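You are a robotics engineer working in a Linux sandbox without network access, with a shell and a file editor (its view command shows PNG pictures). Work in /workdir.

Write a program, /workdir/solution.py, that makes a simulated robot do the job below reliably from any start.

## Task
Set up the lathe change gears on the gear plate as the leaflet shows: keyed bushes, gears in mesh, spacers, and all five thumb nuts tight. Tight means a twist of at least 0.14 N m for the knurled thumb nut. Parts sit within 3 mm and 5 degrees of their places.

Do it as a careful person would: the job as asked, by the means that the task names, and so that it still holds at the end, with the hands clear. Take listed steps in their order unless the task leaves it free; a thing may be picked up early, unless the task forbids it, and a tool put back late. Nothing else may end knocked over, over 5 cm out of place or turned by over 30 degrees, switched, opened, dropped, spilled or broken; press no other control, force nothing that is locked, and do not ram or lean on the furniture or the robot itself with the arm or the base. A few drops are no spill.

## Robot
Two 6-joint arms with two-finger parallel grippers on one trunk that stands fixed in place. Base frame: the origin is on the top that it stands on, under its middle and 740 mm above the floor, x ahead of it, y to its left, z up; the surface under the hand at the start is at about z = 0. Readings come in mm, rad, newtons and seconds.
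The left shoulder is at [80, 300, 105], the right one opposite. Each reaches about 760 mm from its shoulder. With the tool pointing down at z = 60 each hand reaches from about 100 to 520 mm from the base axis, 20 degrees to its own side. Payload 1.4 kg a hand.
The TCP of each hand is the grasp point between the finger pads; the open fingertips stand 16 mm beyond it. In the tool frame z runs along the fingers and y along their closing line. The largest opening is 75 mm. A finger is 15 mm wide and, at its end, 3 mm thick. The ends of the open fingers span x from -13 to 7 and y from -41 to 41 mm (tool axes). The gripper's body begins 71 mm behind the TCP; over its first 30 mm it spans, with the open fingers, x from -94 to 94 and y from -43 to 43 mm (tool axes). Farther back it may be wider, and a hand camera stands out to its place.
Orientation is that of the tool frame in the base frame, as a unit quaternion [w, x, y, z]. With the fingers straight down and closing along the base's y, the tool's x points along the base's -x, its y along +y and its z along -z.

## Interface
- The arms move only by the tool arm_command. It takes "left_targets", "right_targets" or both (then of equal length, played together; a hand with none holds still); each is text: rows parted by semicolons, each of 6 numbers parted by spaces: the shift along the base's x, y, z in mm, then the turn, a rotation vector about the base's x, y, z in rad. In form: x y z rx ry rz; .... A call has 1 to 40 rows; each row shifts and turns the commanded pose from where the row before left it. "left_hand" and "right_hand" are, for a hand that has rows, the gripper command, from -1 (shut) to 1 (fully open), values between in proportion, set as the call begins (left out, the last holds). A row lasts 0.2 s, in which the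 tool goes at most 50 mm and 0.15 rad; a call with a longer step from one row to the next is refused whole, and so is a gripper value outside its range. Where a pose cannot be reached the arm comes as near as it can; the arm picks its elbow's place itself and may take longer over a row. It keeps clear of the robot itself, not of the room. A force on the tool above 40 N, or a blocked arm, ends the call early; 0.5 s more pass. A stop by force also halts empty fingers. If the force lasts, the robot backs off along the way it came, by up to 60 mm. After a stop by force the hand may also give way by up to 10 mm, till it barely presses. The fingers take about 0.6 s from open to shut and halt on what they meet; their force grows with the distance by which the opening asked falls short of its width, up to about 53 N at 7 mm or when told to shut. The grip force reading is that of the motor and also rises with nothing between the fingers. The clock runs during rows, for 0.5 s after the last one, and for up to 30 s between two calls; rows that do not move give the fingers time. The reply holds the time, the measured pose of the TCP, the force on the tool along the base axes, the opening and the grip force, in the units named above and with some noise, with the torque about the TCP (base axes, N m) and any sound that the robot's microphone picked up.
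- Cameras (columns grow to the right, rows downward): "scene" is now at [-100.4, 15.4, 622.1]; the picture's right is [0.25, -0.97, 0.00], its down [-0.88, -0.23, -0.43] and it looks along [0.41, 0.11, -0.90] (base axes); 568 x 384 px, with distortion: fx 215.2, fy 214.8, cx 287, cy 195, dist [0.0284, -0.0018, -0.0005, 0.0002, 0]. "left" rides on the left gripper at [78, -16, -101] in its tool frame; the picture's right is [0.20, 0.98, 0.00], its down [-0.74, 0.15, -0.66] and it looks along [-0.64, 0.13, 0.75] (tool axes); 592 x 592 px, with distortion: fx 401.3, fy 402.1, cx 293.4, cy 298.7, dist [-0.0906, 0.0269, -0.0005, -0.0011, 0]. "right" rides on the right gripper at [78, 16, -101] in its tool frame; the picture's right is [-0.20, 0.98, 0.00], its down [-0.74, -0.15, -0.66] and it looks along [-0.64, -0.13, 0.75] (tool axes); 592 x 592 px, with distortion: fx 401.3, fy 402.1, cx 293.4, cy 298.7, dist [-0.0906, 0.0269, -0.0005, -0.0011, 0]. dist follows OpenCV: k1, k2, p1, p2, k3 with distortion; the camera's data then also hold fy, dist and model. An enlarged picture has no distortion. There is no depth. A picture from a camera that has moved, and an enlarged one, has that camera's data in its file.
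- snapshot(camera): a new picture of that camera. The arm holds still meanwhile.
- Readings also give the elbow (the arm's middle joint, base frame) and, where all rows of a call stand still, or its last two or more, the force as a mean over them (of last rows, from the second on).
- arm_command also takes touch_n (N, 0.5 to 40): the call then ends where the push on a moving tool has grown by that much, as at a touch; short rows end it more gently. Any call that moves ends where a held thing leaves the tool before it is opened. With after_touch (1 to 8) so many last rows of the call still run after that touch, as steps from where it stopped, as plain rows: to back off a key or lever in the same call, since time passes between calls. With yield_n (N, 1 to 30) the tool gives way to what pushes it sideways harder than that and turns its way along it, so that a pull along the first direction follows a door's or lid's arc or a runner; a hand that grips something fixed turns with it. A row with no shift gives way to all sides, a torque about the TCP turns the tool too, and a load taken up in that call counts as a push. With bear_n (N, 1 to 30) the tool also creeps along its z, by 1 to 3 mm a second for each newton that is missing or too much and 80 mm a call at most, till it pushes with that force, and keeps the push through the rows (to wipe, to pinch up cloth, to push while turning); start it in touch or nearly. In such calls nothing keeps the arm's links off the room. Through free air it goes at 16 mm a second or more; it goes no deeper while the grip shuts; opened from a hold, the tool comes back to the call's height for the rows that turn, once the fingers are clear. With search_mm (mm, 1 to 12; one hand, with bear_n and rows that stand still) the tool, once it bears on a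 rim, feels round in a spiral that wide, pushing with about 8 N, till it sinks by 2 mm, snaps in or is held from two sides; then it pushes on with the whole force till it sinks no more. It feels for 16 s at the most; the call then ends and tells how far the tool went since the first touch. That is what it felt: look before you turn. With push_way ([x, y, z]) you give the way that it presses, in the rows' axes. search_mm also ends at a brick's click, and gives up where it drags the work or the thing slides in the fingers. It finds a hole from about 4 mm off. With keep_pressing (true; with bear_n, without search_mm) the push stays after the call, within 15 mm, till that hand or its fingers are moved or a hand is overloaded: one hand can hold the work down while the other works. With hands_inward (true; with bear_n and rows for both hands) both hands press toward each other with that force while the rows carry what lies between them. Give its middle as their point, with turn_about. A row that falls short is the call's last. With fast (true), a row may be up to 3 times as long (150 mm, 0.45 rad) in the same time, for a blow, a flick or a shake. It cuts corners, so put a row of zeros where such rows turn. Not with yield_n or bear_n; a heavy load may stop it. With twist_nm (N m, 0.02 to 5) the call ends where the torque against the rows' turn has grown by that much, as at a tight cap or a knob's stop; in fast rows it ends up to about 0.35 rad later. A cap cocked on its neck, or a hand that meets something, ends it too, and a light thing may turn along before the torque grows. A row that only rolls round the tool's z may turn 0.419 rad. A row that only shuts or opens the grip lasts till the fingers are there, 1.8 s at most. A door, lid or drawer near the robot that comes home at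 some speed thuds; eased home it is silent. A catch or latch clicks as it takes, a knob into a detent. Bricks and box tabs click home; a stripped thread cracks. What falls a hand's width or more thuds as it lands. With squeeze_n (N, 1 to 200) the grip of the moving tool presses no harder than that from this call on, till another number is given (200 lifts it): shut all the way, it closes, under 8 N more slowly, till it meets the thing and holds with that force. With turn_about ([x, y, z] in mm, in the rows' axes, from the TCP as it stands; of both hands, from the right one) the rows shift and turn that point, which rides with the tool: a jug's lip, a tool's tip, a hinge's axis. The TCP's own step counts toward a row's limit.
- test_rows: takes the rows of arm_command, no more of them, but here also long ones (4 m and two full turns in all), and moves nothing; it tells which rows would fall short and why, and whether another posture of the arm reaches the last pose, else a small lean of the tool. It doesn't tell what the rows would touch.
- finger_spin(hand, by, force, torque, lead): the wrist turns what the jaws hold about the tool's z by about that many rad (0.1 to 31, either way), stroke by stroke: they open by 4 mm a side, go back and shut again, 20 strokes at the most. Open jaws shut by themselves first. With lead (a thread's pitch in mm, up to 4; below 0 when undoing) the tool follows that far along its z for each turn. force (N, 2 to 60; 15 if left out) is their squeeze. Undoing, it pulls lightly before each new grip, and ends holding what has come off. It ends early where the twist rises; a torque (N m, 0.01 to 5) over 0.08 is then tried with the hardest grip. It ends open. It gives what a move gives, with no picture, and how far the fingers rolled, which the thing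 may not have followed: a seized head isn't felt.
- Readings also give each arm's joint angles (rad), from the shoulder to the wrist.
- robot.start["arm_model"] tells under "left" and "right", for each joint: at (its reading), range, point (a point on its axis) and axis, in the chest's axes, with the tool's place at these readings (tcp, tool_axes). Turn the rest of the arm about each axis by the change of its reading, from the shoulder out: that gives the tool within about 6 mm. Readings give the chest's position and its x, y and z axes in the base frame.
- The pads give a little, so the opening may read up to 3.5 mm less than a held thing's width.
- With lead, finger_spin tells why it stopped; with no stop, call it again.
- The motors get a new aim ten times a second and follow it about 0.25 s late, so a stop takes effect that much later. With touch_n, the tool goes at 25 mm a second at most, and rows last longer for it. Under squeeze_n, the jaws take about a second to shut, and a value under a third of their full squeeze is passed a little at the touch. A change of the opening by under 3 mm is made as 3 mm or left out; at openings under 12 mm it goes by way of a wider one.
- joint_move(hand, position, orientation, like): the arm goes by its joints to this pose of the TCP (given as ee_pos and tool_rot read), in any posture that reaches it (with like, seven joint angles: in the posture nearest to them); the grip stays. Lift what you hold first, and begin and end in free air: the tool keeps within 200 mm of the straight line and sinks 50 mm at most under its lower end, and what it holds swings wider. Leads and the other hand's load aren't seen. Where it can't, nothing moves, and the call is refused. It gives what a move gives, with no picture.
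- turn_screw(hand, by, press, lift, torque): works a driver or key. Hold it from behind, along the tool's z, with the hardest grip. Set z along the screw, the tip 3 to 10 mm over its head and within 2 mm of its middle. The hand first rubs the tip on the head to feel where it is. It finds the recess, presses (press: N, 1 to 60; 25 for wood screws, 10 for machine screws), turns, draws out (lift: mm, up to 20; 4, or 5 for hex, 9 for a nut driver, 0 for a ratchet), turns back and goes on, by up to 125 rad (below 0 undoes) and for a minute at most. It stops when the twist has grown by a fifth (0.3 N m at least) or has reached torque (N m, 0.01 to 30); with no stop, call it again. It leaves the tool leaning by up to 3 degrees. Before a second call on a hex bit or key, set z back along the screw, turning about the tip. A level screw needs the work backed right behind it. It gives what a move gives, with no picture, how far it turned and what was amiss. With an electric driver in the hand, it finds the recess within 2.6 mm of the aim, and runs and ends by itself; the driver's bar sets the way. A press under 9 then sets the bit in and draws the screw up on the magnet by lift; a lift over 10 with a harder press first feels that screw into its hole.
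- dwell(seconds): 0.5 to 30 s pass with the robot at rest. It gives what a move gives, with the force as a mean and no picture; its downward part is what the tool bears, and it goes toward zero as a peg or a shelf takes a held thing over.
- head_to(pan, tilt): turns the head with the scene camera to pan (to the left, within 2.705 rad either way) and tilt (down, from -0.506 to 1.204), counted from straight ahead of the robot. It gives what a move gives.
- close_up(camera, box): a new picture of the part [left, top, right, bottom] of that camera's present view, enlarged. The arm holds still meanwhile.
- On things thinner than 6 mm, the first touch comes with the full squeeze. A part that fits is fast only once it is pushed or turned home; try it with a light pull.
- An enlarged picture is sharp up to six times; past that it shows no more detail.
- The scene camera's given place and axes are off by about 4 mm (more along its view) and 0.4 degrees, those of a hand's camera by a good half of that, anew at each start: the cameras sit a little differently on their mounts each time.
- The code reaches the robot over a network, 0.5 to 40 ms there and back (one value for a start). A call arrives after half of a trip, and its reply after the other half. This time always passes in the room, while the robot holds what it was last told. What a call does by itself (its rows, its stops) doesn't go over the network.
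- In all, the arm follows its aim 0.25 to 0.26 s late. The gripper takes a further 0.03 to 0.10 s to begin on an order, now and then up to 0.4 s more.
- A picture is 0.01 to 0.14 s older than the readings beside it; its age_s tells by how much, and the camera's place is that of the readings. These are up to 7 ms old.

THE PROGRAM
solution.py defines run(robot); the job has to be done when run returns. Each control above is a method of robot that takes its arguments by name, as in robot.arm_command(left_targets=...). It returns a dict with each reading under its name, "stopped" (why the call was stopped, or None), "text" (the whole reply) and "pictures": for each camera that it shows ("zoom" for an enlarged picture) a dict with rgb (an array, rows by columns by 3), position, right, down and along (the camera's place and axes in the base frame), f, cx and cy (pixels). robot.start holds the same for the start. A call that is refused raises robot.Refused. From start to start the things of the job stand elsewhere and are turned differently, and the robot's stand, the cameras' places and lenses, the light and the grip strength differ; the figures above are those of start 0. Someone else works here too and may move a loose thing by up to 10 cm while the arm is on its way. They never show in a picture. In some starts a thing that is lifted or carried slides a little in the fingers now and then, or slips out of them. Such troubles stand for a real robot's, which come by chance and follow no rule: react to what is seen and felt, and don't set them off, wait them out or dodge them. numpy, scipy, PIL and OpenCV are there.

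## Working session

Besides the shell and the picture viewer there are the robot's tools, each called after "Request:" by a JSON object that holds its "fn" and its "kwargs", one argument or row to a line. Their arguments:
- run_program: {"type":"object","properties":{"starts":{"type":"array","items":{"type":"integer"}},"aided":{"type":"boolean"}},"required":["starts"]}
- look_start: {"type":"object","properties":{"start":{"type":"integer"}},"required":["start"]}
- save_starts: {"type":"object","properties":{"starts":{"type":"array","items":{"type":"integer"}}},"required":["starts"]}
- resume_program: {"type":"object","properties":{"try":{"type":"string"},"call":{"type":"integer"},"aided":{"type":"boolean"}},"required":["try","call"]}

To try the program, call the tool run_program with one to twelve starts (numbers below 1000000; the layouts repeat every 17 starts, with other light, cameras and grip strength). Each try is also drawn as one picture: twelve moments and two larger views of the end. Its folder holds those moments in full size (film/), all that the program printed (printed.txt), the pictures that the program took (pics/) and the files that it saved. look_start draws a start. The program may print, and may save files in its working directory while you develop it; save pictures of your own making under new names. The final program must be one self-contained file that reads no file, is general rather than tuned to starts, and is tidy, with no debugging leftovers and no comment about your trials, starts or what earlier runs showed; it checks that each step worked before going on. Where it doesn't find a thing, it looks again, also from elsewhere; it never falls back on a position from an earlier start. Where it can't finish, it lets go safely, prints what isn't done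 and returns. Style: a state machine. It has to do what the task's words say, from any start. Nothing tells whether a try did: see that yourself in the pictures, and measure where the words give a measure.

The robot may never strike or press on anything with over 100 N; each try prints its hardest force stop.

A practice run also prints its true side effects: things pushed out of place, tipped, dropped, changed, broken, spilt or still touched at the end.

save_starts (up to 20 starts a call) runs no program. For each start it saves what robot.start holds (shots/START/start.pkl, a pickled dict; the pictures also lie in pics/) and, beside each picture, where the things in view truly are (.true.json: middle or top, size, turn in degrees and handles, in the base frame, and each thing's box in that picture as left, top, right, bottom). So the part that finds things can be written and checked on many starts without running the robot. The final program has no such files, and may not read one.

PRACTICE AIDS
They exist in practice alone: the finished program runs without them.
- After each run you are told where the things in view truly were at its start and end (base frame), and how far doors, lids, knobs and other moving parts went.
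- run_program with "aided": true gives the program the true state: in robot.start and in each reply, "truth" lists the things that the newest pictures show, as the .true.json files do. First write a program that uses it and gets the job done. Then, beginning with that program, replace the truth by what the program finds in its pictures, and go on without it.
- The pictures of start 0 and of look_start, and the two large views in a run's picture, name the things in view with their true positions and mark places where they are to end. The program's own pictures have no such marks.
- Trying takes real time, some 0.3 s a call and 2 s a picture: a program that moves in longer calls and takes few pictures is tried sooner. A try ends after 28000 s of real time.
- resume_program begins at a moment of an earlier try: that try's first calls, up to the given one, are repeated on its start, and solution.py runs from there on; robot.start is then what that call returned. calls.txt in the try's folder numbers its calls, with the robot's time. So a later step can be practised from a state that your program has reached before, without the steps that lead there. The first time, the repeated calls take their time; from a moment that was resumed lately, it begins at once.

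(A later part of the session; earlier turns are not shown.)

```bash
cd /workdir; cat src/g_arm.py src/h_head.py
```

```text
from f_bench import *
# ---------------------------------------------------------------- the arms

FINGERTIP = 15.6
FULL_OPENING = 75.0
TRAVEL_ROOM = 16.0
STICKING = np.array([-5, 14, -13, 8, 8, -8]) * 1e-3
FINGER_BACK = np.array([(4.63, 0.12, 15.62), (-5.54, 0.04, 15.55), (-18, 0.03, 1.6), (-45.11, 1.81, -28.79)])
FINGER_FRONT = np.array([(4.63, 0.12, 15.62), (5.28, 2.68, 15.93), (5.58, 7.47, -11.89), (5.95, 18.56, -39.17)])
FINGER_ROOT = np.array([(6, 1, -12), (6, 26, -56), (6, 26, -72), (6, 1, -72), (-70, 1, -58), (-70, 26, -72)])
FINGER_BALLS = np.array([(x, y, z, radius) for z, y, radius, xs in [
    (14, 1.5, 1.6, (3.2, -0.5, -4.2)), (9, 2.2, 2.8, (2.5, -3, -8.5)), (2, 3, 3.2, (2.5, -6, -14)),
    (-7, 4, 4.5, (1.2, -10, -21)), (-19, 6, 7, (-1, -15, -30)), (-34, 9, 10, (-4, -23, -43)),
    (-56, 13, 17, (-9, -43, -78))] for x in xs])
HAND_BALLS = np.array([(-10, 26, -76, 19), (-10, -26, -76, 19), (-76, 26, -76, 19), (-76, -26, -76, 19),
                       (-48, 0, -105, 38), (-44, 0, -150, 34)], float)
CAMERA_BALLS = np.array([(83, 17, -106, 17), (50, 13, -110, 9), (15, 8, -114, 9)], float)


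class Setback(Exception):
    """A step did not work out."""


def finger_points(points, side, opening):
    points = np.array(points)
    points[:, 1] = side * (points[:, 1] + opening / 2)
    return points


def fingers_shape(opening):
    """The outlines of both fingers as the hand's camera sees them, in the tool's frame."""
    shape = Shape((1, 1), 1)
    for side, outline in itertools.product((-1, 1), (FINGER_BACK, FINGER_FRONT)):
        shape.wire(finger_points(outline, side, opening), 1)
    return shape.finish()


class Linkage:
    """An arm: a swivel, three parallel bends (shoulder, elbow, wrist), a side bend and a roll.

    The methods take one pose or set of angles, or an array of them.
    """

    def __init__(self, model, chest):
        used = norm(model["axis"], axis=1) > 0.5
        swivel, shoulder, elbow, wrist, side, roll = np.array(model["point"])[used] + chest
        axes = unit(np.array(model["axis"])[used])
        tool = pose(nearest_rotation(np.transpose(model["tool_axes"])), np.add(model["tcp"], chest))
        crossing = roll + axes[5] * (axes[5] @ (side - roll))
        self.base = swivel[:2]
        self.crossing = apply(inverse(tool), crossing)
        self.shoulder = np.array([norm(shoulder[:2] - self.base), shoulder[2]])
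        self.lengths = norm([elbow - shoulder, wrist - elbow, crossing - wrist], axis=1)
        signs = np.sign([axes[0, 2], 1, 1, 1, axes[4] @ np.cross(crossing - wrist, axes[3]),
                         axes[5] @ tool[:3, 2]])
        travel = np.array(model["range"])[used].T - np.array(model["at"])[used]
        self.low, self.high = np.sort(self.angles(tool) + signs * travel, 0)
        self.low[2] = max(self.low[2], 0.15)

    def angles(self, tool):
        crossing = tool[..., :3, :3] @ self.crossing + tool[..., :3, 3]
        swivel = heading_of(crossing[..., :2] - self.base)
        outward = np.stack([np.cos(swivel), np.sin(swivel), 0 * swivel], -1)
        x_axis, z_axis = tool[..., :3, 0], tool[..., :3, 2]
        pitch = np.arctan2((z_axis * outward).sum(-1), z_axis[..., 2]) % (2 * np.pi)
        side = np.arcsin(np.clip((z_axis * np.cross(UP, outward)).sum(-1), -1, 1))
        unrolled = outward * np.cos(pitch)[..., None] - UP * np.sin(pitch)[..., None]
        roll = np.arctan2((np.cross(unrolled, x_axis) * z_axis).sum(-1), (unrolled * x_axis).sum(-1))
        upper, lower, last = self.lengths
        out = norm(crossing[..., :2] - self.base, axis=-1) - last * np.sin(pitch) - self.shoulder[0]
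        up = crossing[..., 2] - last * np.cos(pitch) - self.shoulder[1]
        elbow = np.arccos(np.clip((out ** 2 + up ** 2 - upper ** 2 - lower ** 2) / (2 * upper * lower), -1, 1))
        lift = np.arctan2(out, up) - np.arctan2(lower * np.sin(elbow), upper + lower * np.cos(elbow))
        return np.stack([swivel, lift, elbow, pitch - lift - elbow, side, roll], -1)

    def skeleton(self, angles):
        """The places of the shoulder, the elbow, the wrist, the last two axes' crossing and their motor."""
        slants = np.cumsum(angles[..., [1, 2, 3, 3]] * (1, 1, 1, 0) - (0, 0, 0, np.pi / 2), -1)
        links = np.r_[self.lengths, 55][:, None] * np.stack([np.sin(slants), np.cos(slants)], -1)
        out, up = np.moveaxis(self.shoulder + np.cumsum(np.insert(links, 0, 0, axis=-2), -2), -1, 0)
        swivel = angles[..., :1]
        return np.stack([self.base[0] + out * np.cos(swivel), self.base[1] + out * np.sin(swivel), up], -1)

    def tool(self, angles):
        bends = np.stack([angles[..., 0], angles[..., 1:4].sum(-1), -angles[..., 4]], -1)
        rotation = (Rotation.from_euler("ZYX", bends) * Rotation.from_rotvec(angles[..., 5:] * UP)).as_matrix()
        return poses(rotation, self.skeleton(angles)[..., 3, :] - rotation @ self.crossing)

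    def balls(self, angles):
        """Balls (x, y, z, radius) that cover the links."""
        mix = np.array([(0.35, 0.65, 0, 0, 0), (0, 1, 0, 0, 0), (0, 0.75, 0.25, 0, 0), (0, 0.5, 0.5, 0, 0),
                        (0, 0.25, 0.75, 0, 0), (0, 0, 1, 0, 0), (0, 0, 0.3, 0.7, 0), (0, 0, 0, 0, 1)])
        centres = mix @ self.skeleton(angles)
        radii = np.array([45, 62, 62, 50, 45, 48, 42, 45.0])[:, None]
        return np.concatenate([centres, np.broadcast_to(radii, centres[..., :1].shape)], -1)

    def leeway(self, angles):
        """How far the nearest joint is from its end. A nearly straight elbow has little reach left to give."""
        return np.minimum((angles - self.low) * (1, 1, 0.35, 1, 1, 1), self.high - angles).min(-1)


class Arm:
    """Moves a hand by its true pose, which it learns to tell from the readings as it sees the plate."""

    def __init__(self, robot, side, bench):
        self.robot, self.side, self.bench = robot, side, bench
        self.linkage = Linkage(robot.start["arm_model"][side], robot.start["chest position"])
        self.hear(robot.start)
        self.aim = self.reading
        self.wide = View(robot.start["pictures"][side])
        self.mount = inverse(self.reading) @ self.wide.pose
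        self.held = self.hold = None
        # Unknown: the joints' zeros, the sag of three of them, the base's place and the hand's seat.
        self.errors = np.zeros(18)
        self.doubt = np.diag(np.r_[np.array([1.5, 1, 1.5, 3, 3, 3]) * DEG, [0.7 * DEG] * 3,
                                   5, 5, 1.5, [0.15 * DEG] * 2, [1.0] * 3, 0.15 * DEG] ** 2)

    # ---- readings

    def read(self, name):
        return self.reply[f"{self.side}_{name}"]

    def hear(self, reply):
        self.reply = reply
        self.reading = pose(Rotation.from_quat(np.roll(self.read("tool_rot"), -1)).as_matrix(), self.read("ee_pos"))

    @property
    def opening(self):
        return self.read("grip_width")

    @property
    def tool(self):
        return self.true_pose(self.reading, self.errors)

    @property
    def camera(self):
        return self.tool @ self.mount

    def angle_errors(self, angles, errors):
        out = norm(self.linkage.skeleton(angles)[..., :2] - self.linkage.base, axis=-1)
        levers = (out[..., [3, 3, 3]] - out[..., :3]) * (1, 1, 3) - (280, 190, 0)
        return errors[:6] + (errors[6:9] * levers / 200) @ np.eye(6)[1:4]

    def true_pose(self, reading, errors):
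        angles = self.linkage.angles(reading)
        tool = self.linkage.tool(angles + self.angle_errors(angles, errors))
        return nudge(np.r_[errors[9:14], 0]) @ tool @ nudge(np.r_[errors[14:], 0, 0])

    def angles_for(self, tools):
        """The joints' angles, as they would read, for true poses."""
        base, seat = nudge(np.r_[self.errors[9:14], 0]), nudge(np.r_[self.errors[14:], 0, 0])
        angles = true = self.linkage.angles(inverse(base) @ tools @ inverse(seat))
        for _ in range(3):
            angles = true - self.angle_errors(angles, self.errors)
        return angles

    def reading_for(self, tools):
        return self.linkage.tool(self.angles_for(tools))

    def learn(self, fit, place, *vague):
        """Takes in that a thing which stands at `place` was seen as in `fit`."""
        def miss(errors):
            return step_of(inverse(place) @ self.true_pose(self.reading, errors) @ self.mount @ fit.pose)

        self.errors, self.doubt = take_in(self.errors, self.doubt, miss, fit, *vague)

    # ---- room

    def balls(self, tools=None, opening=None, loaded=False):
        """Balls that cover the arm and the hand at these poses, and the held part if `loaded`."""
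        tools = self.tool if tools is None else tools
        opening = self.opening if opening is None else opening
        hand = [finger_points(FINGER_BALLS, side, opening) for side in (-1, 1)]
        hand += [HAND_BALLS, CAMERA_BALLS * (1, np.sign(self.mount[1, 3]), 1, 1)]
        if loaded and self.held:
            rims = np.vstack([ring(self.held.kind.radius - 3, 12), ring(self.held.kind.radius / 3, 4)])
            hand.append(carried(self.hold, at_height(at_height(rims, 3), 3)))
        return np.concatenate([carried(tools, np.vstack(hand)), self.linkage.balls(self.linkage.angles(tools))], -2)

    def room(self, tools, opening=None, skip=None, loaded=False, others=()):
        """The free distance round the arm at these poses. Only the fingers may come near the table."""
        balls = self.balls(tools, opening, loaded)
        heights = (balls[..., 2] - balls[..., 3])[..., 0 if loaded else 2 * len(FINGER_BALLS):]
        return np.minimum(self.bench.room(balls, skip, others), heights.min(-1))

    def leeway(self, tools):
        return self.linkage.leeway(self.angles_for(tools))

    def postures(self, swivels, radii, heights, tilts, rolls):
        """Tool poses for all combinations of these values, counted from the arm's base."""
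        swivel, radius, height, tilt, roll = grid(swivels, radii, heights, tilts, rolls).T
        places = np.c_[self.linkage.base + radius[:, None] * np.c_[np.cos(swivel), np.sin(swivel)], height]
        return hand_poses(places, swivel + roll, tilt)

    def route(self, goal):
        """True poses along a way of the joints to the goal that keeps clear of everything."""
        ends = np.array([self.true_pose(self.aim, self.errors), goal])
        first, last = self.linkage.angles(ends)
        margin = TRAVEL_ROOM if self.errors.any() else 2.5 * TRAVEL_ROOM
        others = [arm.balls() + (0, 0, 0, 15) for arm in self.bench.arms if arm is not self]
        end_balls, end_rooms = self.balls(ends), self.room(ends, loaded=True, others=others)

        def free(tools):
            away = norm(self.balls(tools)[:, None] - end_balls, axis=-1).mean(-1)
            needed = np.minimum((end_rooms - 2 + 0.15 * away).min(-1), margin)
            return self.room(tools, loaded=True, others=others) >= needed

        def between(start, end):
            count = int(abs(end - start) @ (500, 500, 350, 250, 200, 130) / 10) + 2
            return self.linkage.tool(np.linspace(start, end, count))

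        def passable(start, end):
            return free(between(start, end)).all()

        def short_cut(chain):
            reached = next(k for k in range(len(chain) - 1, 0, -1) if passable(chain[0], chain[k]))
            leg = between(chain[0], chain[reached])
            return leg if reached == len(chain) - 1 else np.vstack([leg, short_cut(chain[reached:])])

        if passable(first, last):
            return between(first, last)
        swivels = np.linspace(first[0], last[0], int(abs(last[0] - first[0]) / 0.3) + 2)
        stops = np.vstack([[raised(end, height) for end in ends for height in (20, 45, 80)],
                           self.postures(swivels, [160, 200, 250, 320, 400, 500, 600], [115, 160, 220, 320],
                                         [0, 0.4, 0.9], [-1.4, 0, 1.4])])
        stops = stops[self.leeway(stops) > 0.06]
        nodes = np.vstack([first, last, self.linkage.angles(stops[free(stops)])])
        weighted = nodes * (1.5, 1.5, 1, 0.7, 0.7, 0.5)
        costs = cdist(weighted, weighted) ** 1.5 + 0.02
        for _ in range(150):
            lengths, parents = dijkstra(costs, indices=1, return_predecessors=True)
            if np.isinf(lengths[0]):
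                break
            chain = [0]
            while chain[-1] != 1 and passable(nodes[chain[-1]], nodes[parents[chain[-1]]]):
                chain.append(parents[chain[-1]])
            if chain[-1] == 1:
                return short_cut(nodes[chain])
            costs[chain[-1], parents[chain[-1]]] = costs[parents[chain[-1]], chain[-1]] = 0
        raise Setback(f"the {self.side} arm finds no free way")

    # ---- motion

    def rows(self, readings):
        steps = [offset(after, before) for before, after in zip([self.aim, *readings], readings)]
        return {f"{self.side}_targets": ";".join(" ".join(f"{value:.5f}" for value in step) for step in steps)}

    def play(self, readings, **options):
        """Sends the hand through poses (as they would read), one a row. Gives the reason of a stop."""
        for first in range(0, len(readings), 40):
            batch = readings[first:first + 40]
            self.hear(self.robot.arm_command(**self.rows(batch), **options))
            self.aim = batch[-1]
            if self.reply["stopped"] or "out of reach" in self.reply["text"]:
                self.aim = self.reading
                return self.reply["stopped"] or "out of reach"
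        return None

    def follow(self, readings, **options):
        if stop := self.play(readings, **options):
            raise Setback(f"the {self.side} arm did not get through: {stop}")

    def can_reach(self, tool):
        """Whether the robot would let the hand go straight to this pose."""
        return "fall short" not in self.robot.test_rows(**self.rows(self.line(tool, 15)[:40]))["text"]

    def travel(self, goal):
        readings = self.reading_for(self.route(goal))
        steps = np.array([offset(after, before) for before, after in zip(readings, readings[1:])])
        shares = np.maximum(norm(steps[:, :3], axis=1) / 42, norm(steps[:, 3:], axis=1) / 0.145)
        chosen, spent = [], 0.0
        for reading, share in zip(readings, shares):
            if spent + share > 1:
                chosen.append(reading)
                spent = 0.0
            spent += share
        self.follow(chosen + [readings[-1]] * 3)

    def line(self, tool, pace):
        """Readings along a straight way to a true pose, `pace` mm apart at most."""
        if self.leeway(tool) < min(0, self.linkage.leeway(self.linkage.angles(self.aim))):
            raise Setback(f"the {self.side} arm doesn't reach that far")
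        way = offset(self.reading_for(tool), self.aim)
        count = int(max(norm(way[:3]) / pace, norm(way[3:]) / min(pace / 60, 0.1))) + 1
        return [shifted(self.aim, way * (row + 1) / count) for row in range(count)]

    def shaken(self, readings, strengths):
        """The poses with a to and fro of the joints laid over them, which undoes their sticking."""
        shakes = np.outer(strengths * (-1.0) ** np.arange(len(readings)), STICKING)
        angles = self.linkage.angles(np.array(readings)) + shakes
        return list(self.linkage.tool(np.clip(angles, self.linkage.low + 0.003, self.linkage.high - 0.003)))

    def move(self, tool, pace=15.0):
        self.follow(self.line(tool, pace))

    def settle(self, tool, within=0.6):
        """Brings the hand to a pose in free air as exactly as it can be done."""
        pushed = np.zeros(6)
        for _ in range(4):
            way = self.line(tool, 12)
            self.follow(way[:-1] + self.shaken([way[-1]] * 11, np.r_[np.linspace(2, 0.5, 8), 0, 0, 0]))
            miss = offset(self.reading, self.aim)
            note('   settle', deg(miss))  #D
            if pushed.any() and pushed[:3] @ miss[:3] > 0.5 * pushed[:3] @ pushed[:3] > 20:
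                self.aim = shifted(self.aim, -pushed)
                raise Setback(f"something is in the way of the {self.side} hand")
            pushed = miss * (1.0 if norm(miss[:3]) > 2 else 0.6)
            self.aim = shifted(self.aim, pushed)
            if norm(miss[:2]) < within and abs(miss[2]) < 2 * within and norm(miss[3:]) < within * DEG:
                break

    def glide(self, tool, pace=1.5):
        """Moves slowly and without sticking, so that the hand follows the line and gives way easily."""
        way = self.line(tool, pace)
        self.follow(self.shaken(way + [way[-1]] * 4, np.r_[np.full(len(way), 1.5), 1.2, 0.9, 0.6, 0]))

    def grip(self, opening, force=200):
        share = 2 * min(opening, FULL_OPENING) / FULL_OPENING - 1
        self.play([self.aim], squeeze_n=force, **{f"{self.side}_hand": share})

    # ---- pictures

    def look(self, at=None, radius=0.0):
        """A picture with the fingers masked; enlarged round the point `at` if that is given."""
        if at is None:
            view = View(self.robot.snapshot(camera=self.side)["pictures"][self.side])
        else:
            box = self.wide.box_round(apply(inverse(self.camera), at), radius)
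            view = View(self.robot.close_up(camera=self.side, box=box)["pictures"]["zoom"])
        margin = int(view.focal[0] / 80) + 1
        tip = np.vstack([FINGER_BACK[:3], FINGER_FRONT[:3]])
        rest = np.vstack([FINGER_BACK[2:], FINGER_FRONT[2:], FINGER_ROOT])
        for side, points in itertools.product((-1, 1), (tip, rest)):
            view.cover(apply(inverse(self.mount), finger_points(points, side, self.opening)), margin)
        return view

    def find_mount(self):
        """Finds where the camera really sits from how it sees the fingers."""
        box = [int(value) for value in np.tile(self.wide.size, 2) * (0.24, 0.26, 0.76, 0.78)]
        views = [View(self.robot.snapshot(camera=self.side)["pictures"][self.side]),
                 View(self.robot.close_up(camera=self.side, box=box)["pictures"]["zoom"])]
        fit = fit_pose(views, [(fingers_shape(self.opening), np.eye(4))], inverse(self.mount),
                       [3] * 3 + [0.2 * DEG] * 3, [6, 5, 4, 3, 2, 1.5, 1, 0.6, 0.4])
        note('mount', self.side, fit.share, deg(offset(inverse(fit.pose), self.mount)))  #D
        if fit.share > 0.6:
            self.mount = inverse(fit.pose)
        return fit.share > 0.6
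from g_arm import *
# ---------------------------------------------------------------- the head

FAR_MERIT = 0.95


class Head:
    """The scene camera. It learns how it really sits by looking at the plate from several sides."""

    def __init__(self, robot, bench):
        self.robot, self.bench = robot, bench
        self.wide = View(robot.start["pictures"]["scene"])
        self.seat = np.eye(4)

    @property
    def camera(self):
        return self.wide.pose @ self.seat

    def turn(self, pan, tilt=1.2):
        self.robot.head_to(pan=float(np.clip(wrap(pan), -2.7, 2.7)), tilt=tilt)
        self.wide = View(self.robot.snapshot(camera="scene")["pictures"]["scene"])

    def bearing(self, point):
        return heading_of(point[:2] - MAST[-1, :2])

    def sees(self, point):
        seen = apply(inverse(self.camera), point)
        return seen[2] > 0 and self.wide.shows(self.wide.project(seen), 35)

    def look(self, at, radius):
        box = self.wide.box_round(apply(inverse(self.camera), at), radius)
        view = View(self.robot.close_up(camera="scene", box=box)["pictures"]["zoom"])
        view.pose = self.camera
        return view

    def find_fixtures(self):
        """Finds the plate and the leaflet in the present picture."""
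        plate = find_plate(self.wide)
        place = self.camera @ plate.pose
        close = self.look(place[:3, 3], 175)
        plate = fit_on_table(close, PLATE, [place, place @ upright(0, 0, 0, np.pi)])
        leaflet = find_leaflet(self.wide, self.camera @ plate.pose)
        self.bench.plate, self.bench.leaflet = self.camera @ plate.pose, self.camera @ leaflet.pose
        note('fixtures', plate.share, leaflet.share)  #D
        return plate.share > 0.55 and leaflet.share > 0.45

    def calibrate(self):
        """Finds the camera's seat, and with it the exact places of the plate and the leaflet."""
        rough, leaflet = self.bench.plate, inverse(self.bench.plate) @ self.bench.leaflet
        values, doubt = np.zeros(10), np.diag(np.r_[3, 3, 5, [0.5 * DEG] * 3, 20, 20, 0.3, 0.05] ** 2)
        for aside, tilt in ((-1.0, 1.15), (0, 0.65), (1.0, 1.15), (0, 1.2)):
            self.turn(self.bearing(rough[:3, 3]) + aside, tilt)
            fit = refit_plate([self.look(rough[:3, 3], 175)], inverse(self.camera) @ self.bench.plate, 25)

            def miss(trial):
                return step_of(inverse(rough @ upright(*trial[6:])) @ self.wide.pose @ nudge(trial[:6]) @ fit.pose)

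            note('head', fit.share, deg(miss(values)))  #D
            if fit.share > 0.5:
                values, doubt = take_in(values, doubt, miss, fit)
                self.seat, self.bench.plate = nudge(values[:6]), rough @ upright(*values[6:])
        note('head seat', deg(values[:6]), values[6:])  #D
        self.bench.leaflet = self.bench.plate @ leaflet

    def search(self, wanted, near, aside=None):
        """Looks over the table, from a point outward, till the loose parts include the wanted kinds."""
        spots = at_height(grid(np.arange(-7, 8), np.arange(-7, 8)) @ [(200, 0), (100, 173)] + near[:2], 0)
        spots = spots[norm(spots - self.bench.plate[:3, 3], axis=1) < 640]
        spots = sorted(spots, key=lambda spot: norm(spot - near))
        if aside is not None:
            self.turn(aside)
            spots = [spot for spot in spots if self.sees(spot)]
        while spots and wanted - Counter(part.kind for part in self.bench.loose):
            spot = spots.pop(next((k for k, spot in enumerate(spots[:8]) if self.sees(spot)), 0))
            if not self.sees(spot):
                self.turn(self.bearing(spot), min(np.arctan2(MAST[-1, 2], norm(spot[:2] - MAST[-1, :2])), 1.2))
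            gather_parts(self.bench, self.look(spot, 145), self.camera, spot, wanted)


def gather_parts(bench, view, camera, spot, wanted):
    """Adds the wanted parts that an enlarged picture shows round a spot of the table to the loose ones."""
    view.cover(apply(inverse(camera) @ bench.leaflet, on_leaflet(LEAFLET_FACE)), 5)
    rings = round_things(view, camera, spot[:2] - 170, spot[:2] + 170)
    for point in rings[np.argsort(-rings[:, 0]), 1:][:20]:
        taken = any(norm(point[:2] - part.pose[:2, 3]) < part.kind.radius + 11 for part in bench.loose)
        if taken or bench.from_plate(point) < 5:
            continue
        kind, fit = identify(view, camera, point)
        place = camera @ fit.pose
        whole = fit.count > 0.8 * len(visible_edges([(kind.shape, np.eye(4))], fit.pose, room=1.0)[0])
        if fit.merit > 0.85: note('  found', kind.name, '%.2f' % fit.merit, whole, place[:3, 3], round(yaw_of(place) / DEG))  #D
        if whole and fit.merit > FAR_MERIT:
            bench.loose.append(Part(kind, upright(*place[:2, 3], 0, yaw_of(place)), fit.merit))
            bench.table.append(place[:2, 3])
            alike = [part for part in bench.loose if part.kind is kind]
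            if len(alike) > wanted[kind]:
                bench.loose.remove(min(alike, key=lambda part: part.merit))
```

```bash
cd /workdir; cat src/i_hand.py
```

```text
from h_head import *
# ---------------------------------------------------------------- what a hand can do

NEAR_MERIT = 1.0
CLEAR_KEY = 0.7
HOVER = 45.0
FINGER_PLAY = 14.0
PRESS_OPENING = 56.0
TILTS = np.array([0, 0.15, -0.15, 0.3, -0.3, 0.45, -0.45, 0.6, -0.6, 0.72, -0.75, 0.82])
ALL_ROUND = np.arange(0, 360, 7.5) * DEG


def drawn_back(tools, height):
    """The poses from which a hand comes down to these."""
    return poses(tools[..., :3, :3], tools[..., :3, 3] + height * (UP - tools[..., :3, 2] * (0.7, 0.7, 0)))


def grasps_of(kind):
    """The tool's poses, in a part's own frame, in which the fingers hold it well."""
    headings = ALL_ROUND
    if kind in GEARS.values():
        gaps = (np.arange(kind.teeth) + 0.5) * 2 * np.pi / kind.teeth
        headings = np.r_[gaps + np.pi / 2, gaps - np.pi / 2][:kind.teeth * (1 + kind.teeth % 2)]
    headings, tilts = grid(headings, TILTS).T
    lowest = (FINGER_BACK[:3, 0] * np.sin(tilts[:, None]) + FINGER_BACK[:3, 2] * np.cos(tilts[:, None])).max(1)
    pad = np.array([-1.0, 0.0, FINGERTIP - 5.5])
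    heights = kind.tips + lowest - pad[0] * np.sin(tilts) - pad[2] * np.cos(tilts)
    return hand_poses(heights[:, None] * UP, headings, tilts, pad)


def presses_of(kind):
    """The tool's poses, in a part's own frame, in which one fingertip of the open hand lies on its bore."""
    headings, sides, leans = grid(ALL_ROUND, [-1, 1], np.r_[0.3, 0.5, np.arange(0.7, 1.26, 0.05)]).T
    rotations = Rotation.from_euler("ZYX", np.c_[headings, np.pi + 0 * leans, sides * leans]).as_matrix()
    tips = np.c_[-1.5 + 0 * sides, sides * (PRESS_OPENING / 2 + 1.5), FINGERTIP - 2 + 0 * sides]
    return poses(rotations, kind.height * UP - np.einsum("nij,nj->ni", rotations, tips))


class Hand(Arm):
    """An arm that sees and handles the parts."""

    def __init__(self, robot, side, bench):
        super().__init__(robot, side, bench)
        self.plate = None         # where this hand last saw the plate
        self.calibrated = False

    # ---- choosing poses

    def effort(self, tools, opening, skip=None):
        """How awkward it is to work at each pose; infinite where it can't be done."""
        above = drawn_back(tools, HOVER)
        leeway = np.minimum(self.leeway(tools), self.leeway(above))
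        efforts, able = np.full(len(tools), np.inf), leeway > 0.05
        if able.any():
            room = np.minimum(self.room(tools[able], opening, skip), self.room(above[able], opening, skip))
            tilts = np.arccos(np.clip(-tools[able, 2, 2], -1, 1))
            far = norm(tools[able, :2, 3] - self.linkage.base, axis=1) / 450
            efforts[able] = np.where(room > 1, 0.3 / (leeway[able] + 0.1) + 6 / (abs(room) + 2) + 2 * tilts + far ** 2,
                                     np.inf)
        return efforts

    def viewpoints(self, point, distance, room):
        """Poses with this much room from which a point shows, `distance` beyond the TCP."""
        headings, tilts = grid(ALL_ROUND, [0, 0.25, 0.5]).T
        tools = hand_poses(point, headings, tilts, np.array([15 - 0.5 * distance, 0, distance]))
        tools = tools[self.leeway(tools) > 0.15]
        return tools[self.room(tools, FULL_OPENING) > room] if len(tools) else tools

    def park(self, swivel=2.2):
        goal = self.postures([np.sign(self.linkage.base[1]) * swivel], [280], [130], [0], [0])[0]
        if norm(offset(goal, self.tool)[:3]) > 40:
            self.travel(goal)

    # ---- seeing

    def in_hand(self):
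        return [(self.held.kind.shape, self.tool @ self.hold)] if self.held else []

    def see_plate(self, reach=9, close=()):
        plate = self.bench.plate
        blockers = [(shape, inverse(plate) @ place) for shape, place in self.bench.blockers(plate) + self.in_hand()]
        views = [self.look(), *close]
        fit = refit_plate(views, inverse(self.camera) @ plate, reach, blockers)
        note('  plate %.2f' % fit.share, fit.count, deg(step_of(inverse(plate) @ self.camera @ fit.pose)))  #D
        if fit.share < 0.5 or fit.count < 80:
            raise Setback(f"the {self.side} hand doesn't see the plate")
        self.learn(fit, plate)
        self.plate = self.camera @ fit.pose

    def look_at(self, kind, place, reach):
        return self.look(apply(place, kind.height / 2 * UP), max(kind.radius, 0.8 * kind.height) + reach + 4)

    def see_part(self, kind, guess, reach, lean=0.02, blockers=(), trust=0.0, view=None, with_key=False):
        """The pose of a part that is thought to be at `guess`, or None if it doesn't show there."""
        view = view or self.look_at(kind, guess, reach)
        blockers = [(shape, inverse(guess) @ place) for shape, place in blockers]
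        fit = locate(view, kind, inverse(self.camera) @ guess, reach, lean, blockers, trust)
        note('  see', kind.name, 'sh %.2f lk %.2f key %.2f' % (fit.share, fit.likeness, fit.key), fit.count, deg(offset(self.camera @ fit.pose, guess)))  #D
        return self.camera @ fit.pose if fit.merit > NEAR_MERIT and (fit.key > CLEAR_KEY or not with_key) else None

    def see_loose(self, part):
        """The pose of a loose part, or None if it isn't there. The first look at it adds to the calibration."""
        place = self.see_part(part.kind, part.pose, 20, trust=0.3)
        if place is None or np.isinf(part.merit):
            return place
        seen = Fit(inverse(self.camera) @ place, 1e6 * np.eye(6), 1, 0)
        self.learn(seen, upright(*part.pose[:3, 3], yaw_of(place)), (3, 3, 1, DEG, DEG, 1))
        part.merit = np.inf
        return self.camera @ seen.pose

    def see_held(self):
        """Measures anew how the held part lies in the fingers. Gives the picture."""
        kind, guess = self.held.kind, self.tool @ self.hold
        view = self.look_at(kind, guess, 5)
        for reach, lean in ((3, 0.05), (9, 0.2)):
            place = self.see_part(kind, guess, reach, lean, [(PLATE, self.bench.plate)], 1.5, view)
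            if place is not None:
                self.hold = inverse(self.tool) @ place
                return view
        raise Setback(f"the {kind.name} doesn't show in the fingers")

    def see_placed(self, part, reach=3, lean=0.01, with_key=False):
        """The pose, in the plate's frame, of a part that was put on a stud, or None if it isn't there."""
        blockers = self.bench.blockers(self.plate, part) + self.in_hand() + [(PLATE, self.plate)]
        place = self.see_part(part.kind, self.plate @ part.pose, reach, lean, blockers, 0.6, with_key=with_key)
        return None if place is None else inverse(self.plate) @ place

    def search(self, wanted, spot):
        """Looks for parts round a spot of the table."""
        tools = self.viewpoints(spot, 170, 25)
        if len(tools):
            self.travel(tools[np.argmax(self.leeway(tools) - 3 * tools[:, 2, 2])])
            self.grip(FULL_OPENING)
            gather_parts(self.bench, self.look(spot, 160), self.camera, spot, wanted)

    def calibrate(self):
        """Learns how the camera sits and how the readings are off, by looking at the plate from three sides."""
        for roll in (0, 1.5, -1.5):
            tools = self.viewpoints(raised(self.bench.plate, PLATE_TOP)[:3, 3], 125, 40)
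            if not len(tools):
                raise Setback(f"the {self.side} hand can't get a look at the plate")
            self.travel(tools[np.argmin(abs(self.linkage.angles(tools)[:, 5] - roll) + 3 * tools[:, 2, 2])])
            self.settle(self.tool, within=10)
            if not self.calibrated:
                self.calibrated = self.find_mount()
            self.see_plate(50 if roll == 0 else 30)
        self.calibrated = True
        note('errors', self.errors[:9] / DEG, self.errors[9:])  #D

    # ---- handling

    def holds(self, kind):
        return -5 < self.opening - kind.width < 3

    def take(self, part, grasp):
        """Grips a part from right above it and lifts it. `grasp` is the tool's pose in the part's frame."""
        kind = part.kind
        self.settle(drawn_back(part.pose @ grasp, kind.height - kind.tips + 7), within=1.5)
        place = self.see_part(kind, part.pose, 5, trust=1.5)
        if place is None:
            return False
        part.pose = upright(*place[:3, 3], yaw_of(place))
        self.glide(drawn_back(part.pose @ grasp, kind.height - kind.tips + 3), 3)
        self.glide(part.pose @ grasp, 3)
        if norm(offset(self.tool, part.pose @ grasp)[:3]) > 1.3:
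            self.settle(part.pose @ grasp, within=0.8)
        if norm(offset(self.tool, part.pose @ grasp)[:3]) > 4:
            raise Setback(f"the fingers don't get down round the {kind.name}")
        note('at grasp', deg(offset(self.tool, part.pose @ grasp)))  #D
        self.grip(0)
        note('gripped', self.opening, self.read('grasp_force'))  #D
        if not self.holds(kind):
            raise Setback(f"the fingers missed the {kind.name}")
        self.bench.loose.remove(part)
        self.held, self.hold = part, inverse(grasp)
        self.move(drawn_back(part.pose @ grasp, HOVER), 8)
        if not self.holds(kind):
            raise Setback(f"the {kind.name} slipped out")
        return True

    def drag(self, part, press, way):
        """Slides a part over the table under one fingertip. `press` is the tool's pose in the part's frame."""
        start = part.pose @ press
        end = shifted(start, way)
        self.settle(raised(start, 12), within=1.5)
        self.glide(raised(start, -7), 2)
        note('pressed', deg(offset(self.tool, start)), self.read('wrist_force')); self.look()  #D
        self.move(raised(start, -12), 3)
        self.move(raised(end, -12), 3)
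        note('dragged', deg(offset(self.tool, end)), self.read('wrist_force')); self.look()  #D
        self.glide(raised(end, HOVER), 4)
        part.pose, part.tried = shifted(part.pose, way), []

    def let_go(self):
        """Opens the fingers round the part, which rests on something, and draws them back."""
        self.glide(self.tool)
        self.grip(self.held.kind.width + 9)
        self.held = None
        self.glide(drawn_back(self.tool, 24), 4)
        self.move(drawn_back(self.tool, HOVER - 20))

    def back_off(self):
        """Lifts the hand clear of the work, with its part only if that comes along freely."""
        start = self.tool
        if self.held and self.holds(self.held.kind):
            stop = self.play(self.line(raised(start, 14), 2))
            if stop or self.tool[2, 3] < start[2, 3] + 6 or not self.holds(self.held.kind):
                self.let_go()
        else:
            self.held = None
            self.grip(self.opening + 10 * (self.read("grasp_force") > 10))
        self.glide(drawn_back(self.tool, np.clip(STUD_TOP + 45 - self.tool[2, 3], 0, 60)), 3)

    def put_down(self, place):
        """Sets the held part on the table."""
        part = self.held
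        self.travel(drawn_back(place @ inverse(self.hold), HOVER))
        self.settle(raised(place, 10) @ inverse(self.hold), within=2)
        for depth in (6, 10, 14):
            self.glide(raised(place, -depth) @ inverse(self.hold), 2)
            note('down', depth, (self.tool @ self.hold)[2, 3])  #D
            if (self.tool @ self.hold)[2, 3] > 2.5 - depth:
                break
        part.pose, part.tried = place, []
        self.bench.loose.append(part)
        self.let_go()
```

```bash
cd /workdir; cat src/j_stud.py
```

```text
from i_hand import *
# ---------------------------------------------------------------- work on a stud

LOWER = PLATE_TOP + FLANGE
UPPER = LOWER + GEAR_HEIGHT
BUSH_TOP = PLATE_TOP + BUSH_HEIGHT
THREAD_START = 57.0
THREAD_PITCH = 1.25
TIGHTENING = 0.26         # N m beyond the friction of the wrist


@dataclass
class Step:
    kind: Kind
    stud: int
    seat: float               # the height of the part's underside when it is home
    mate: int = None          # the stud with the gear that this one has to mesh with

    def __str__(self):
        return f"{self.kind.name} on stud {self.stud + 1}"

    def place(self, yaw, height=None):
        return upright(*STUDS[self.stud], self.seat if height is None else height, yaw)

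    def meshed(self, yaw, stud, teeth, other_yaw):
        """The yaw nearest to this one in which the gear meshes with one on another stud."""
        line = heading_of(STUDS[stud] - STUDS[self.stud])
        phase = (line - yaw) * self.kind.teeth + (line + np.pi - other_yaw) * teeth
        return yaw + wrap(phase - np.pi) / self.kind.teeth


STEPS = [*(Step(BUSH, stud, PLATE_TOP) for stud in range(5)),
         Step(GEARS[24], 2, LOWER), Step(GEARS[25], 1, LOWER, mate=2), Step(GEARS[22], 0, LOWER, mate=1),
         Step(GEARS[27], 4, LOWER), Step(GEARS[20], 3, LOWER, mate=4),
         Step(GEARS[28], 3, UPPER), Step(GEARS[26], 2, UPPER, mate=3),
         *(Step(SPACER, stud, UPPER) for stud in (0, 1, 4)),
         *(Step(NUT, stud, SHOULDER) for stud in range(5))]


class Fitting:
    """One hand putting one step's part on its stud. Heights and yaws are the part's, in the plate's frame."""

    def __init__(self, hand, step):
        self.hand, self.step, self.bench = hand, step, hand.bench
        self.yaw, self.tight = 0.0, False
        self.headings = self.free_headings()

    # ---- planning

    def upright_tools(self, plate, headings, height):
        grasp = grasps_of(self.step.kind)[0]
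        return hand_poses(apply(plate, (*STUDS[self.step.stud], height)), headings, 0, inverse(grasp)[:3, 3])

    def free_headings(self):
        """For a nut the widest sweep of the hand over the stud, clockwise; else all headings, best first."""
        swivel = heading_of(apply(self.bench.plate, (*STUDS[self.step.stud], 0))[:2] - self.hand.linkage.base)
        headings = swivel + np.linspace(1.8, -1.8, 37)
        efforts = self.hand.effort(self.upright_tools(self.bench.plate, headings, self.step.seat),
                                   self.step.kind.width + FINGER_PLAY)
        if self.step.kind is not NUT:
            return headings[np.argsort(efforts)]
        runs, count = ndimage.label(np.isfinite(efforts))
        return max((headings[runs == run + 1] for run in range(count)), key=len, default=headings[:1])

    def entry_yaws(self, grasps):
        """The yaw in which the part goes on, for each way of holding it."""
        if self.step.kind in (BUSH, NUT):
            return self.headings[0] - hand_heading(grasps) - yaw_of(self.bench.plate)
        return np.full(len(grasps), yaw_of(self.bench.stacks[self.step.stud][0].pose))

    def effort(self, grasps):
        """How awkward the step is for each way of holding the part."""
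        places = np.array([self.step.place(yaw) for yaw in self.entry_yaws(grasps)])
        fit = -grasps[:, 2, 2] > np.cos(0.12 if self.step.kind is NUT else 0.42)
        efforts = np.full(len(grasps), np.inf)
        if len(self.headings) > 10 and fit.any():
            efforts[fit] = self.hand.effort((self.bench.plate @ places @ grasps)[fit], self.step.kind.width + 9)
        return efforts

    # ---- lowering

    def tool_at(self, height, extra_yaw=0.0):
        return self.hand.plate @ self.step.place(self.yaw + extra_yaw, height) @ inverse(self.hand.hold)

    @property
    def part_pose(self):
        return inverse(self.hand.plate) @ self.hand.tool @ self.hand.hold

    @property
    def height(self):
        return self.part_pose[2, 3]

    def measure(self):
        self.hand.see_plate(close=[self.hand.see_held()])

    def align(self, height, within):
        for _ in range(3):
            self.hand.settle(self.tool_at(height), within)
            self.measure()
            miss = offset(self.part_pose, self.step.place(self.yaw, height))
            note(' align', height, deg(miss))  #D
            if norm(miss[:2]) < within and abs(miss[2]) < 2 * within and norm(miss[3:]) < 1.2 * within * DEG:
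                return
        self.hand.settle(self.tool_at(height), within)

    def lower(self, bottom):
        """Lowers the part stage by stage, till it is at the bottom or is held up."""
        for height in np.r_[np.arange(self.height - 6, bottom + 2, -6), bottom]:
            self.hand.glide(self.tool_at(height))
            note(' lower %.1f' % height, deg(offset(self.part_pose, self.step.place(self.yaw, 0))), self.hand.read('wrist_force'))  #D
            if self.height > height + 4:
                return

    def wiggle(self):
        """Rocks the part to and fro under a light push."""
        height, phases = self.height - 5, np.linspace(0, 2 * np.pi, 40)
        tools = [shifted(self.tool_at(height, 6 * DEG * np.sin(phase)),
                         2 * np.sin(phase / 2) * np.array([np.cos(5 * phase), np.sin(5 * phase), 0]))
                 for phase in phases]
        self.hand.follow(self.hand.shaken(self.hand.reading_for(np.array(tools)), 1.5 * (phases < 6.2)))
        note(' wiggled', deg(offset(self.part_pose, self.step.place(self.yaw, 0))))  #D

    def pass_down(self, top, bottom, find_yaw, within=0.8, push=0.0):
        """Brings the part from `top` down to `bottom`, anew and a little turned where it is held up."""
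        for extra in np.array([0, 0, 2, -2]) * DEG:
            self.yaw = find_yaw() + extra
            self.align(top, within)
            self.lower(bottom - push)
            if self.height > bottom + 2:
                self.wiggle()
                self.lower(bottom - push)
            if self.height < bottom + 2:
                return
            self.hand.glide(self.tool_at(top), 2)
        raise Setback(f"the {self.step} doesn't go down")

    def mesh_yaw(self):
        mate = self.bench.stacks[self.step.mate][-1]
        seen = self.hand.see_placed(mate)
        if seen is not None:
            mate.pose = upright(*mate.pose[:3, 3], yaw_of(seen))
        return self.step.meshed(self.yaw, self.step.mate, mate.kind.teeth, yaw_of(mate.pose))

    def put_on(self):
        """Carries the held part to the stud and lowers it as far as it goes."""
        hand, step = self.hand, self.step
        hand.plate = self.bench.plate
        entry = self.yaw = self.entry_yaws(inverse(hand.hold)[None])[0]
        hand.travel(self.tool_at(STUD_TOP + 24))
        if step.kind in (BUSH, NUT):
            self.pass_down(STUD_TOP + 4, THREAD_START if step.kind is NUT else step.seat, lambda: entry, 1.1, 4)
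            return
        self.pass_down(STUD_TOP + 5, BUSH_TOP + 3, lambda: entry, within=2)
        if step.mate is None:
            self.pass_down(BUSH_TOP + 3, step.seat, lambda: entry, push=4)
        elif step.seat == UPPER:
            self.pass_down(BUSH_TOP + 3, step.seat, self.mesh_yaw, push=4)
        else:
            self.pass_down(BUSH_TOP + 3, UPPER + 3, lambda: entry)
            self.pass_down(UPPER + 3, step.seat, self.mesh_yaw, push=4)

    def turn_for(self, later):
        """Turns the seated gear so that a later one finds both its teeth and its key."""
        key = yaw_of(self.bench.stacks[later.stud][-1].pose)
        self.yaw = self.step.meshed(self.yaw, later.stud, later.kind.teeth, key)
        self.align(self.step.seat + 1, 0.6)
        self.lower(self.step.seat - 2)

    # ---- screwing

    def twist(self, headings, height, **options):
        """Turns the hand over the stud through these headings."""
        return self.hand.play(list(self.hand.reading_for(self.upright_tools(self.hand.plate, headings, height))),
                              **options)

    @property
    def torque(self):
        return self.hand.read("moment")[2]

    def screw_down(self):
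        """Turns the held nut down its thread, stroke by stroke, till it is tight."""
        hand = self.hand
        first, last = self.headings[[0, -1]]
        sweep = np.linspace(first, last, int((first - last) / 0.14) + 2)
        height = due = min(self.height, THREAD_START)
        free_torques = []
        while True:
            start = hand_heading(hand.tool)
            hand.glide(self.upright_tools(hand.plate, first, height - 2))
            stop = self.twist(sweep[1:], height - 2, twist_nm=0.15)
            turned = (start - hand_heading(hand.tool) + 0.5) % (2 * np.pi) - 0.5
            height = max(height - THREAD_PITCH * turned / (2 * np.pi), SHOULDER)
            note(' stroke', stop, '%.2f h %.1f tq %.3f' % (turned, height, self.torque), hand.opening, deg(offset(hand.tool, self.upright_tools(hand.plate, hand_heading(hand.tool), height))))  #D
            if not stop:
                free_torques.append(self.torque)
            elif "torque" not in stop:
                raise Setback(f"the {self.step} can't be turned: {stop}")
            elif height < SHOULDER + 2:
                self.tight = self.tighten(first - turned, last, height, np.median([0.1, *free_torques]))
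                if self.tight:
                    return
            due -= THREAD_PITCH * (first - last) / (2 * np.pi)
            if height > due + 4:
                self.twist(sweep[sweep > first - turned][::-1], height)
                raise Setback(f"the {self.step} doesn't run down its thread")
            hand.glide(hand.tool)
            height = self.grip_anew(height)

    def tighten(self, heading, last, height, friction):
        """Turns on in small steps till the nut bears the tightening torque, or the sweep is used up."""
        for angle in np.arange(heading, last, -0.1):
            self.twist(np.array([angle - 0.05, angle - 0.1]), height - 1)
            note('  tighten %.2f tq %.3f' % (wrap(hand_heading(self.hand.tool) - heading), self.torque), friction, self.hand.opening)  #D
            if self.torque - friction > TIGHTENING:
                return True
        return False

    def take_up_again(self, height):
        """Grips a nut that is on its thread but not yet tight."""
        self.hand.travel(self.upright_tools(self.hand.plate, self.headings[0], height + 30))
        self.hand.grip(NUT.width + FINGER_PLAY)
        self.hand.see_plate()
        self.hand.settle(self.upright_tools(self.hand.plate, self.headings[0], height + 20), 1.5)
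        self.hand.glide(self.upright_tools(self.hand.plate, self.headings[0], height + 2), 3)
        self.grip_anew(height)

    def grip_anew(self, height):
        """Opens, turns back, looks how high the nut is and grips it again. Gives that height."""
        hand = self.hand
        hand.grip(NUT.width + FINGER_PLAY)
        hand.held = None
        first = self.headings[0]
        now = first - (first - hand_heading(hand.tool) + 0.5) % (2 * np.pi) + 0.5
        if stop := self.twist(np.linspace(now, first, int(abs(first - now) / 0.4) + 2)[1:], height + 2, fast=True):
            raise Setback(f"the hand didn't turn back: {stop}")
        hand.settle(self.upright_tools(hand.plate, first, height), 0.8)
        seen = hand.see_placed(Part(NUT, self.step.place(0, height)))
        if seen is None:
            raise Setback(f"the {self.step} is gone")
        note(' nut at', seen[:3, 3] - (*STUDS[self.step.stud], 0))  #D
        hand.grip(0)
        if not hand.holds(NUT):
            raise Setback(f"the fingers missed the {self.step}")
        hand.held, hand.hold = Part(NUT, hand.plate @ seen), inverse(hand.tool) @ hand.plate @ seen
        return seen[2, 3]
```

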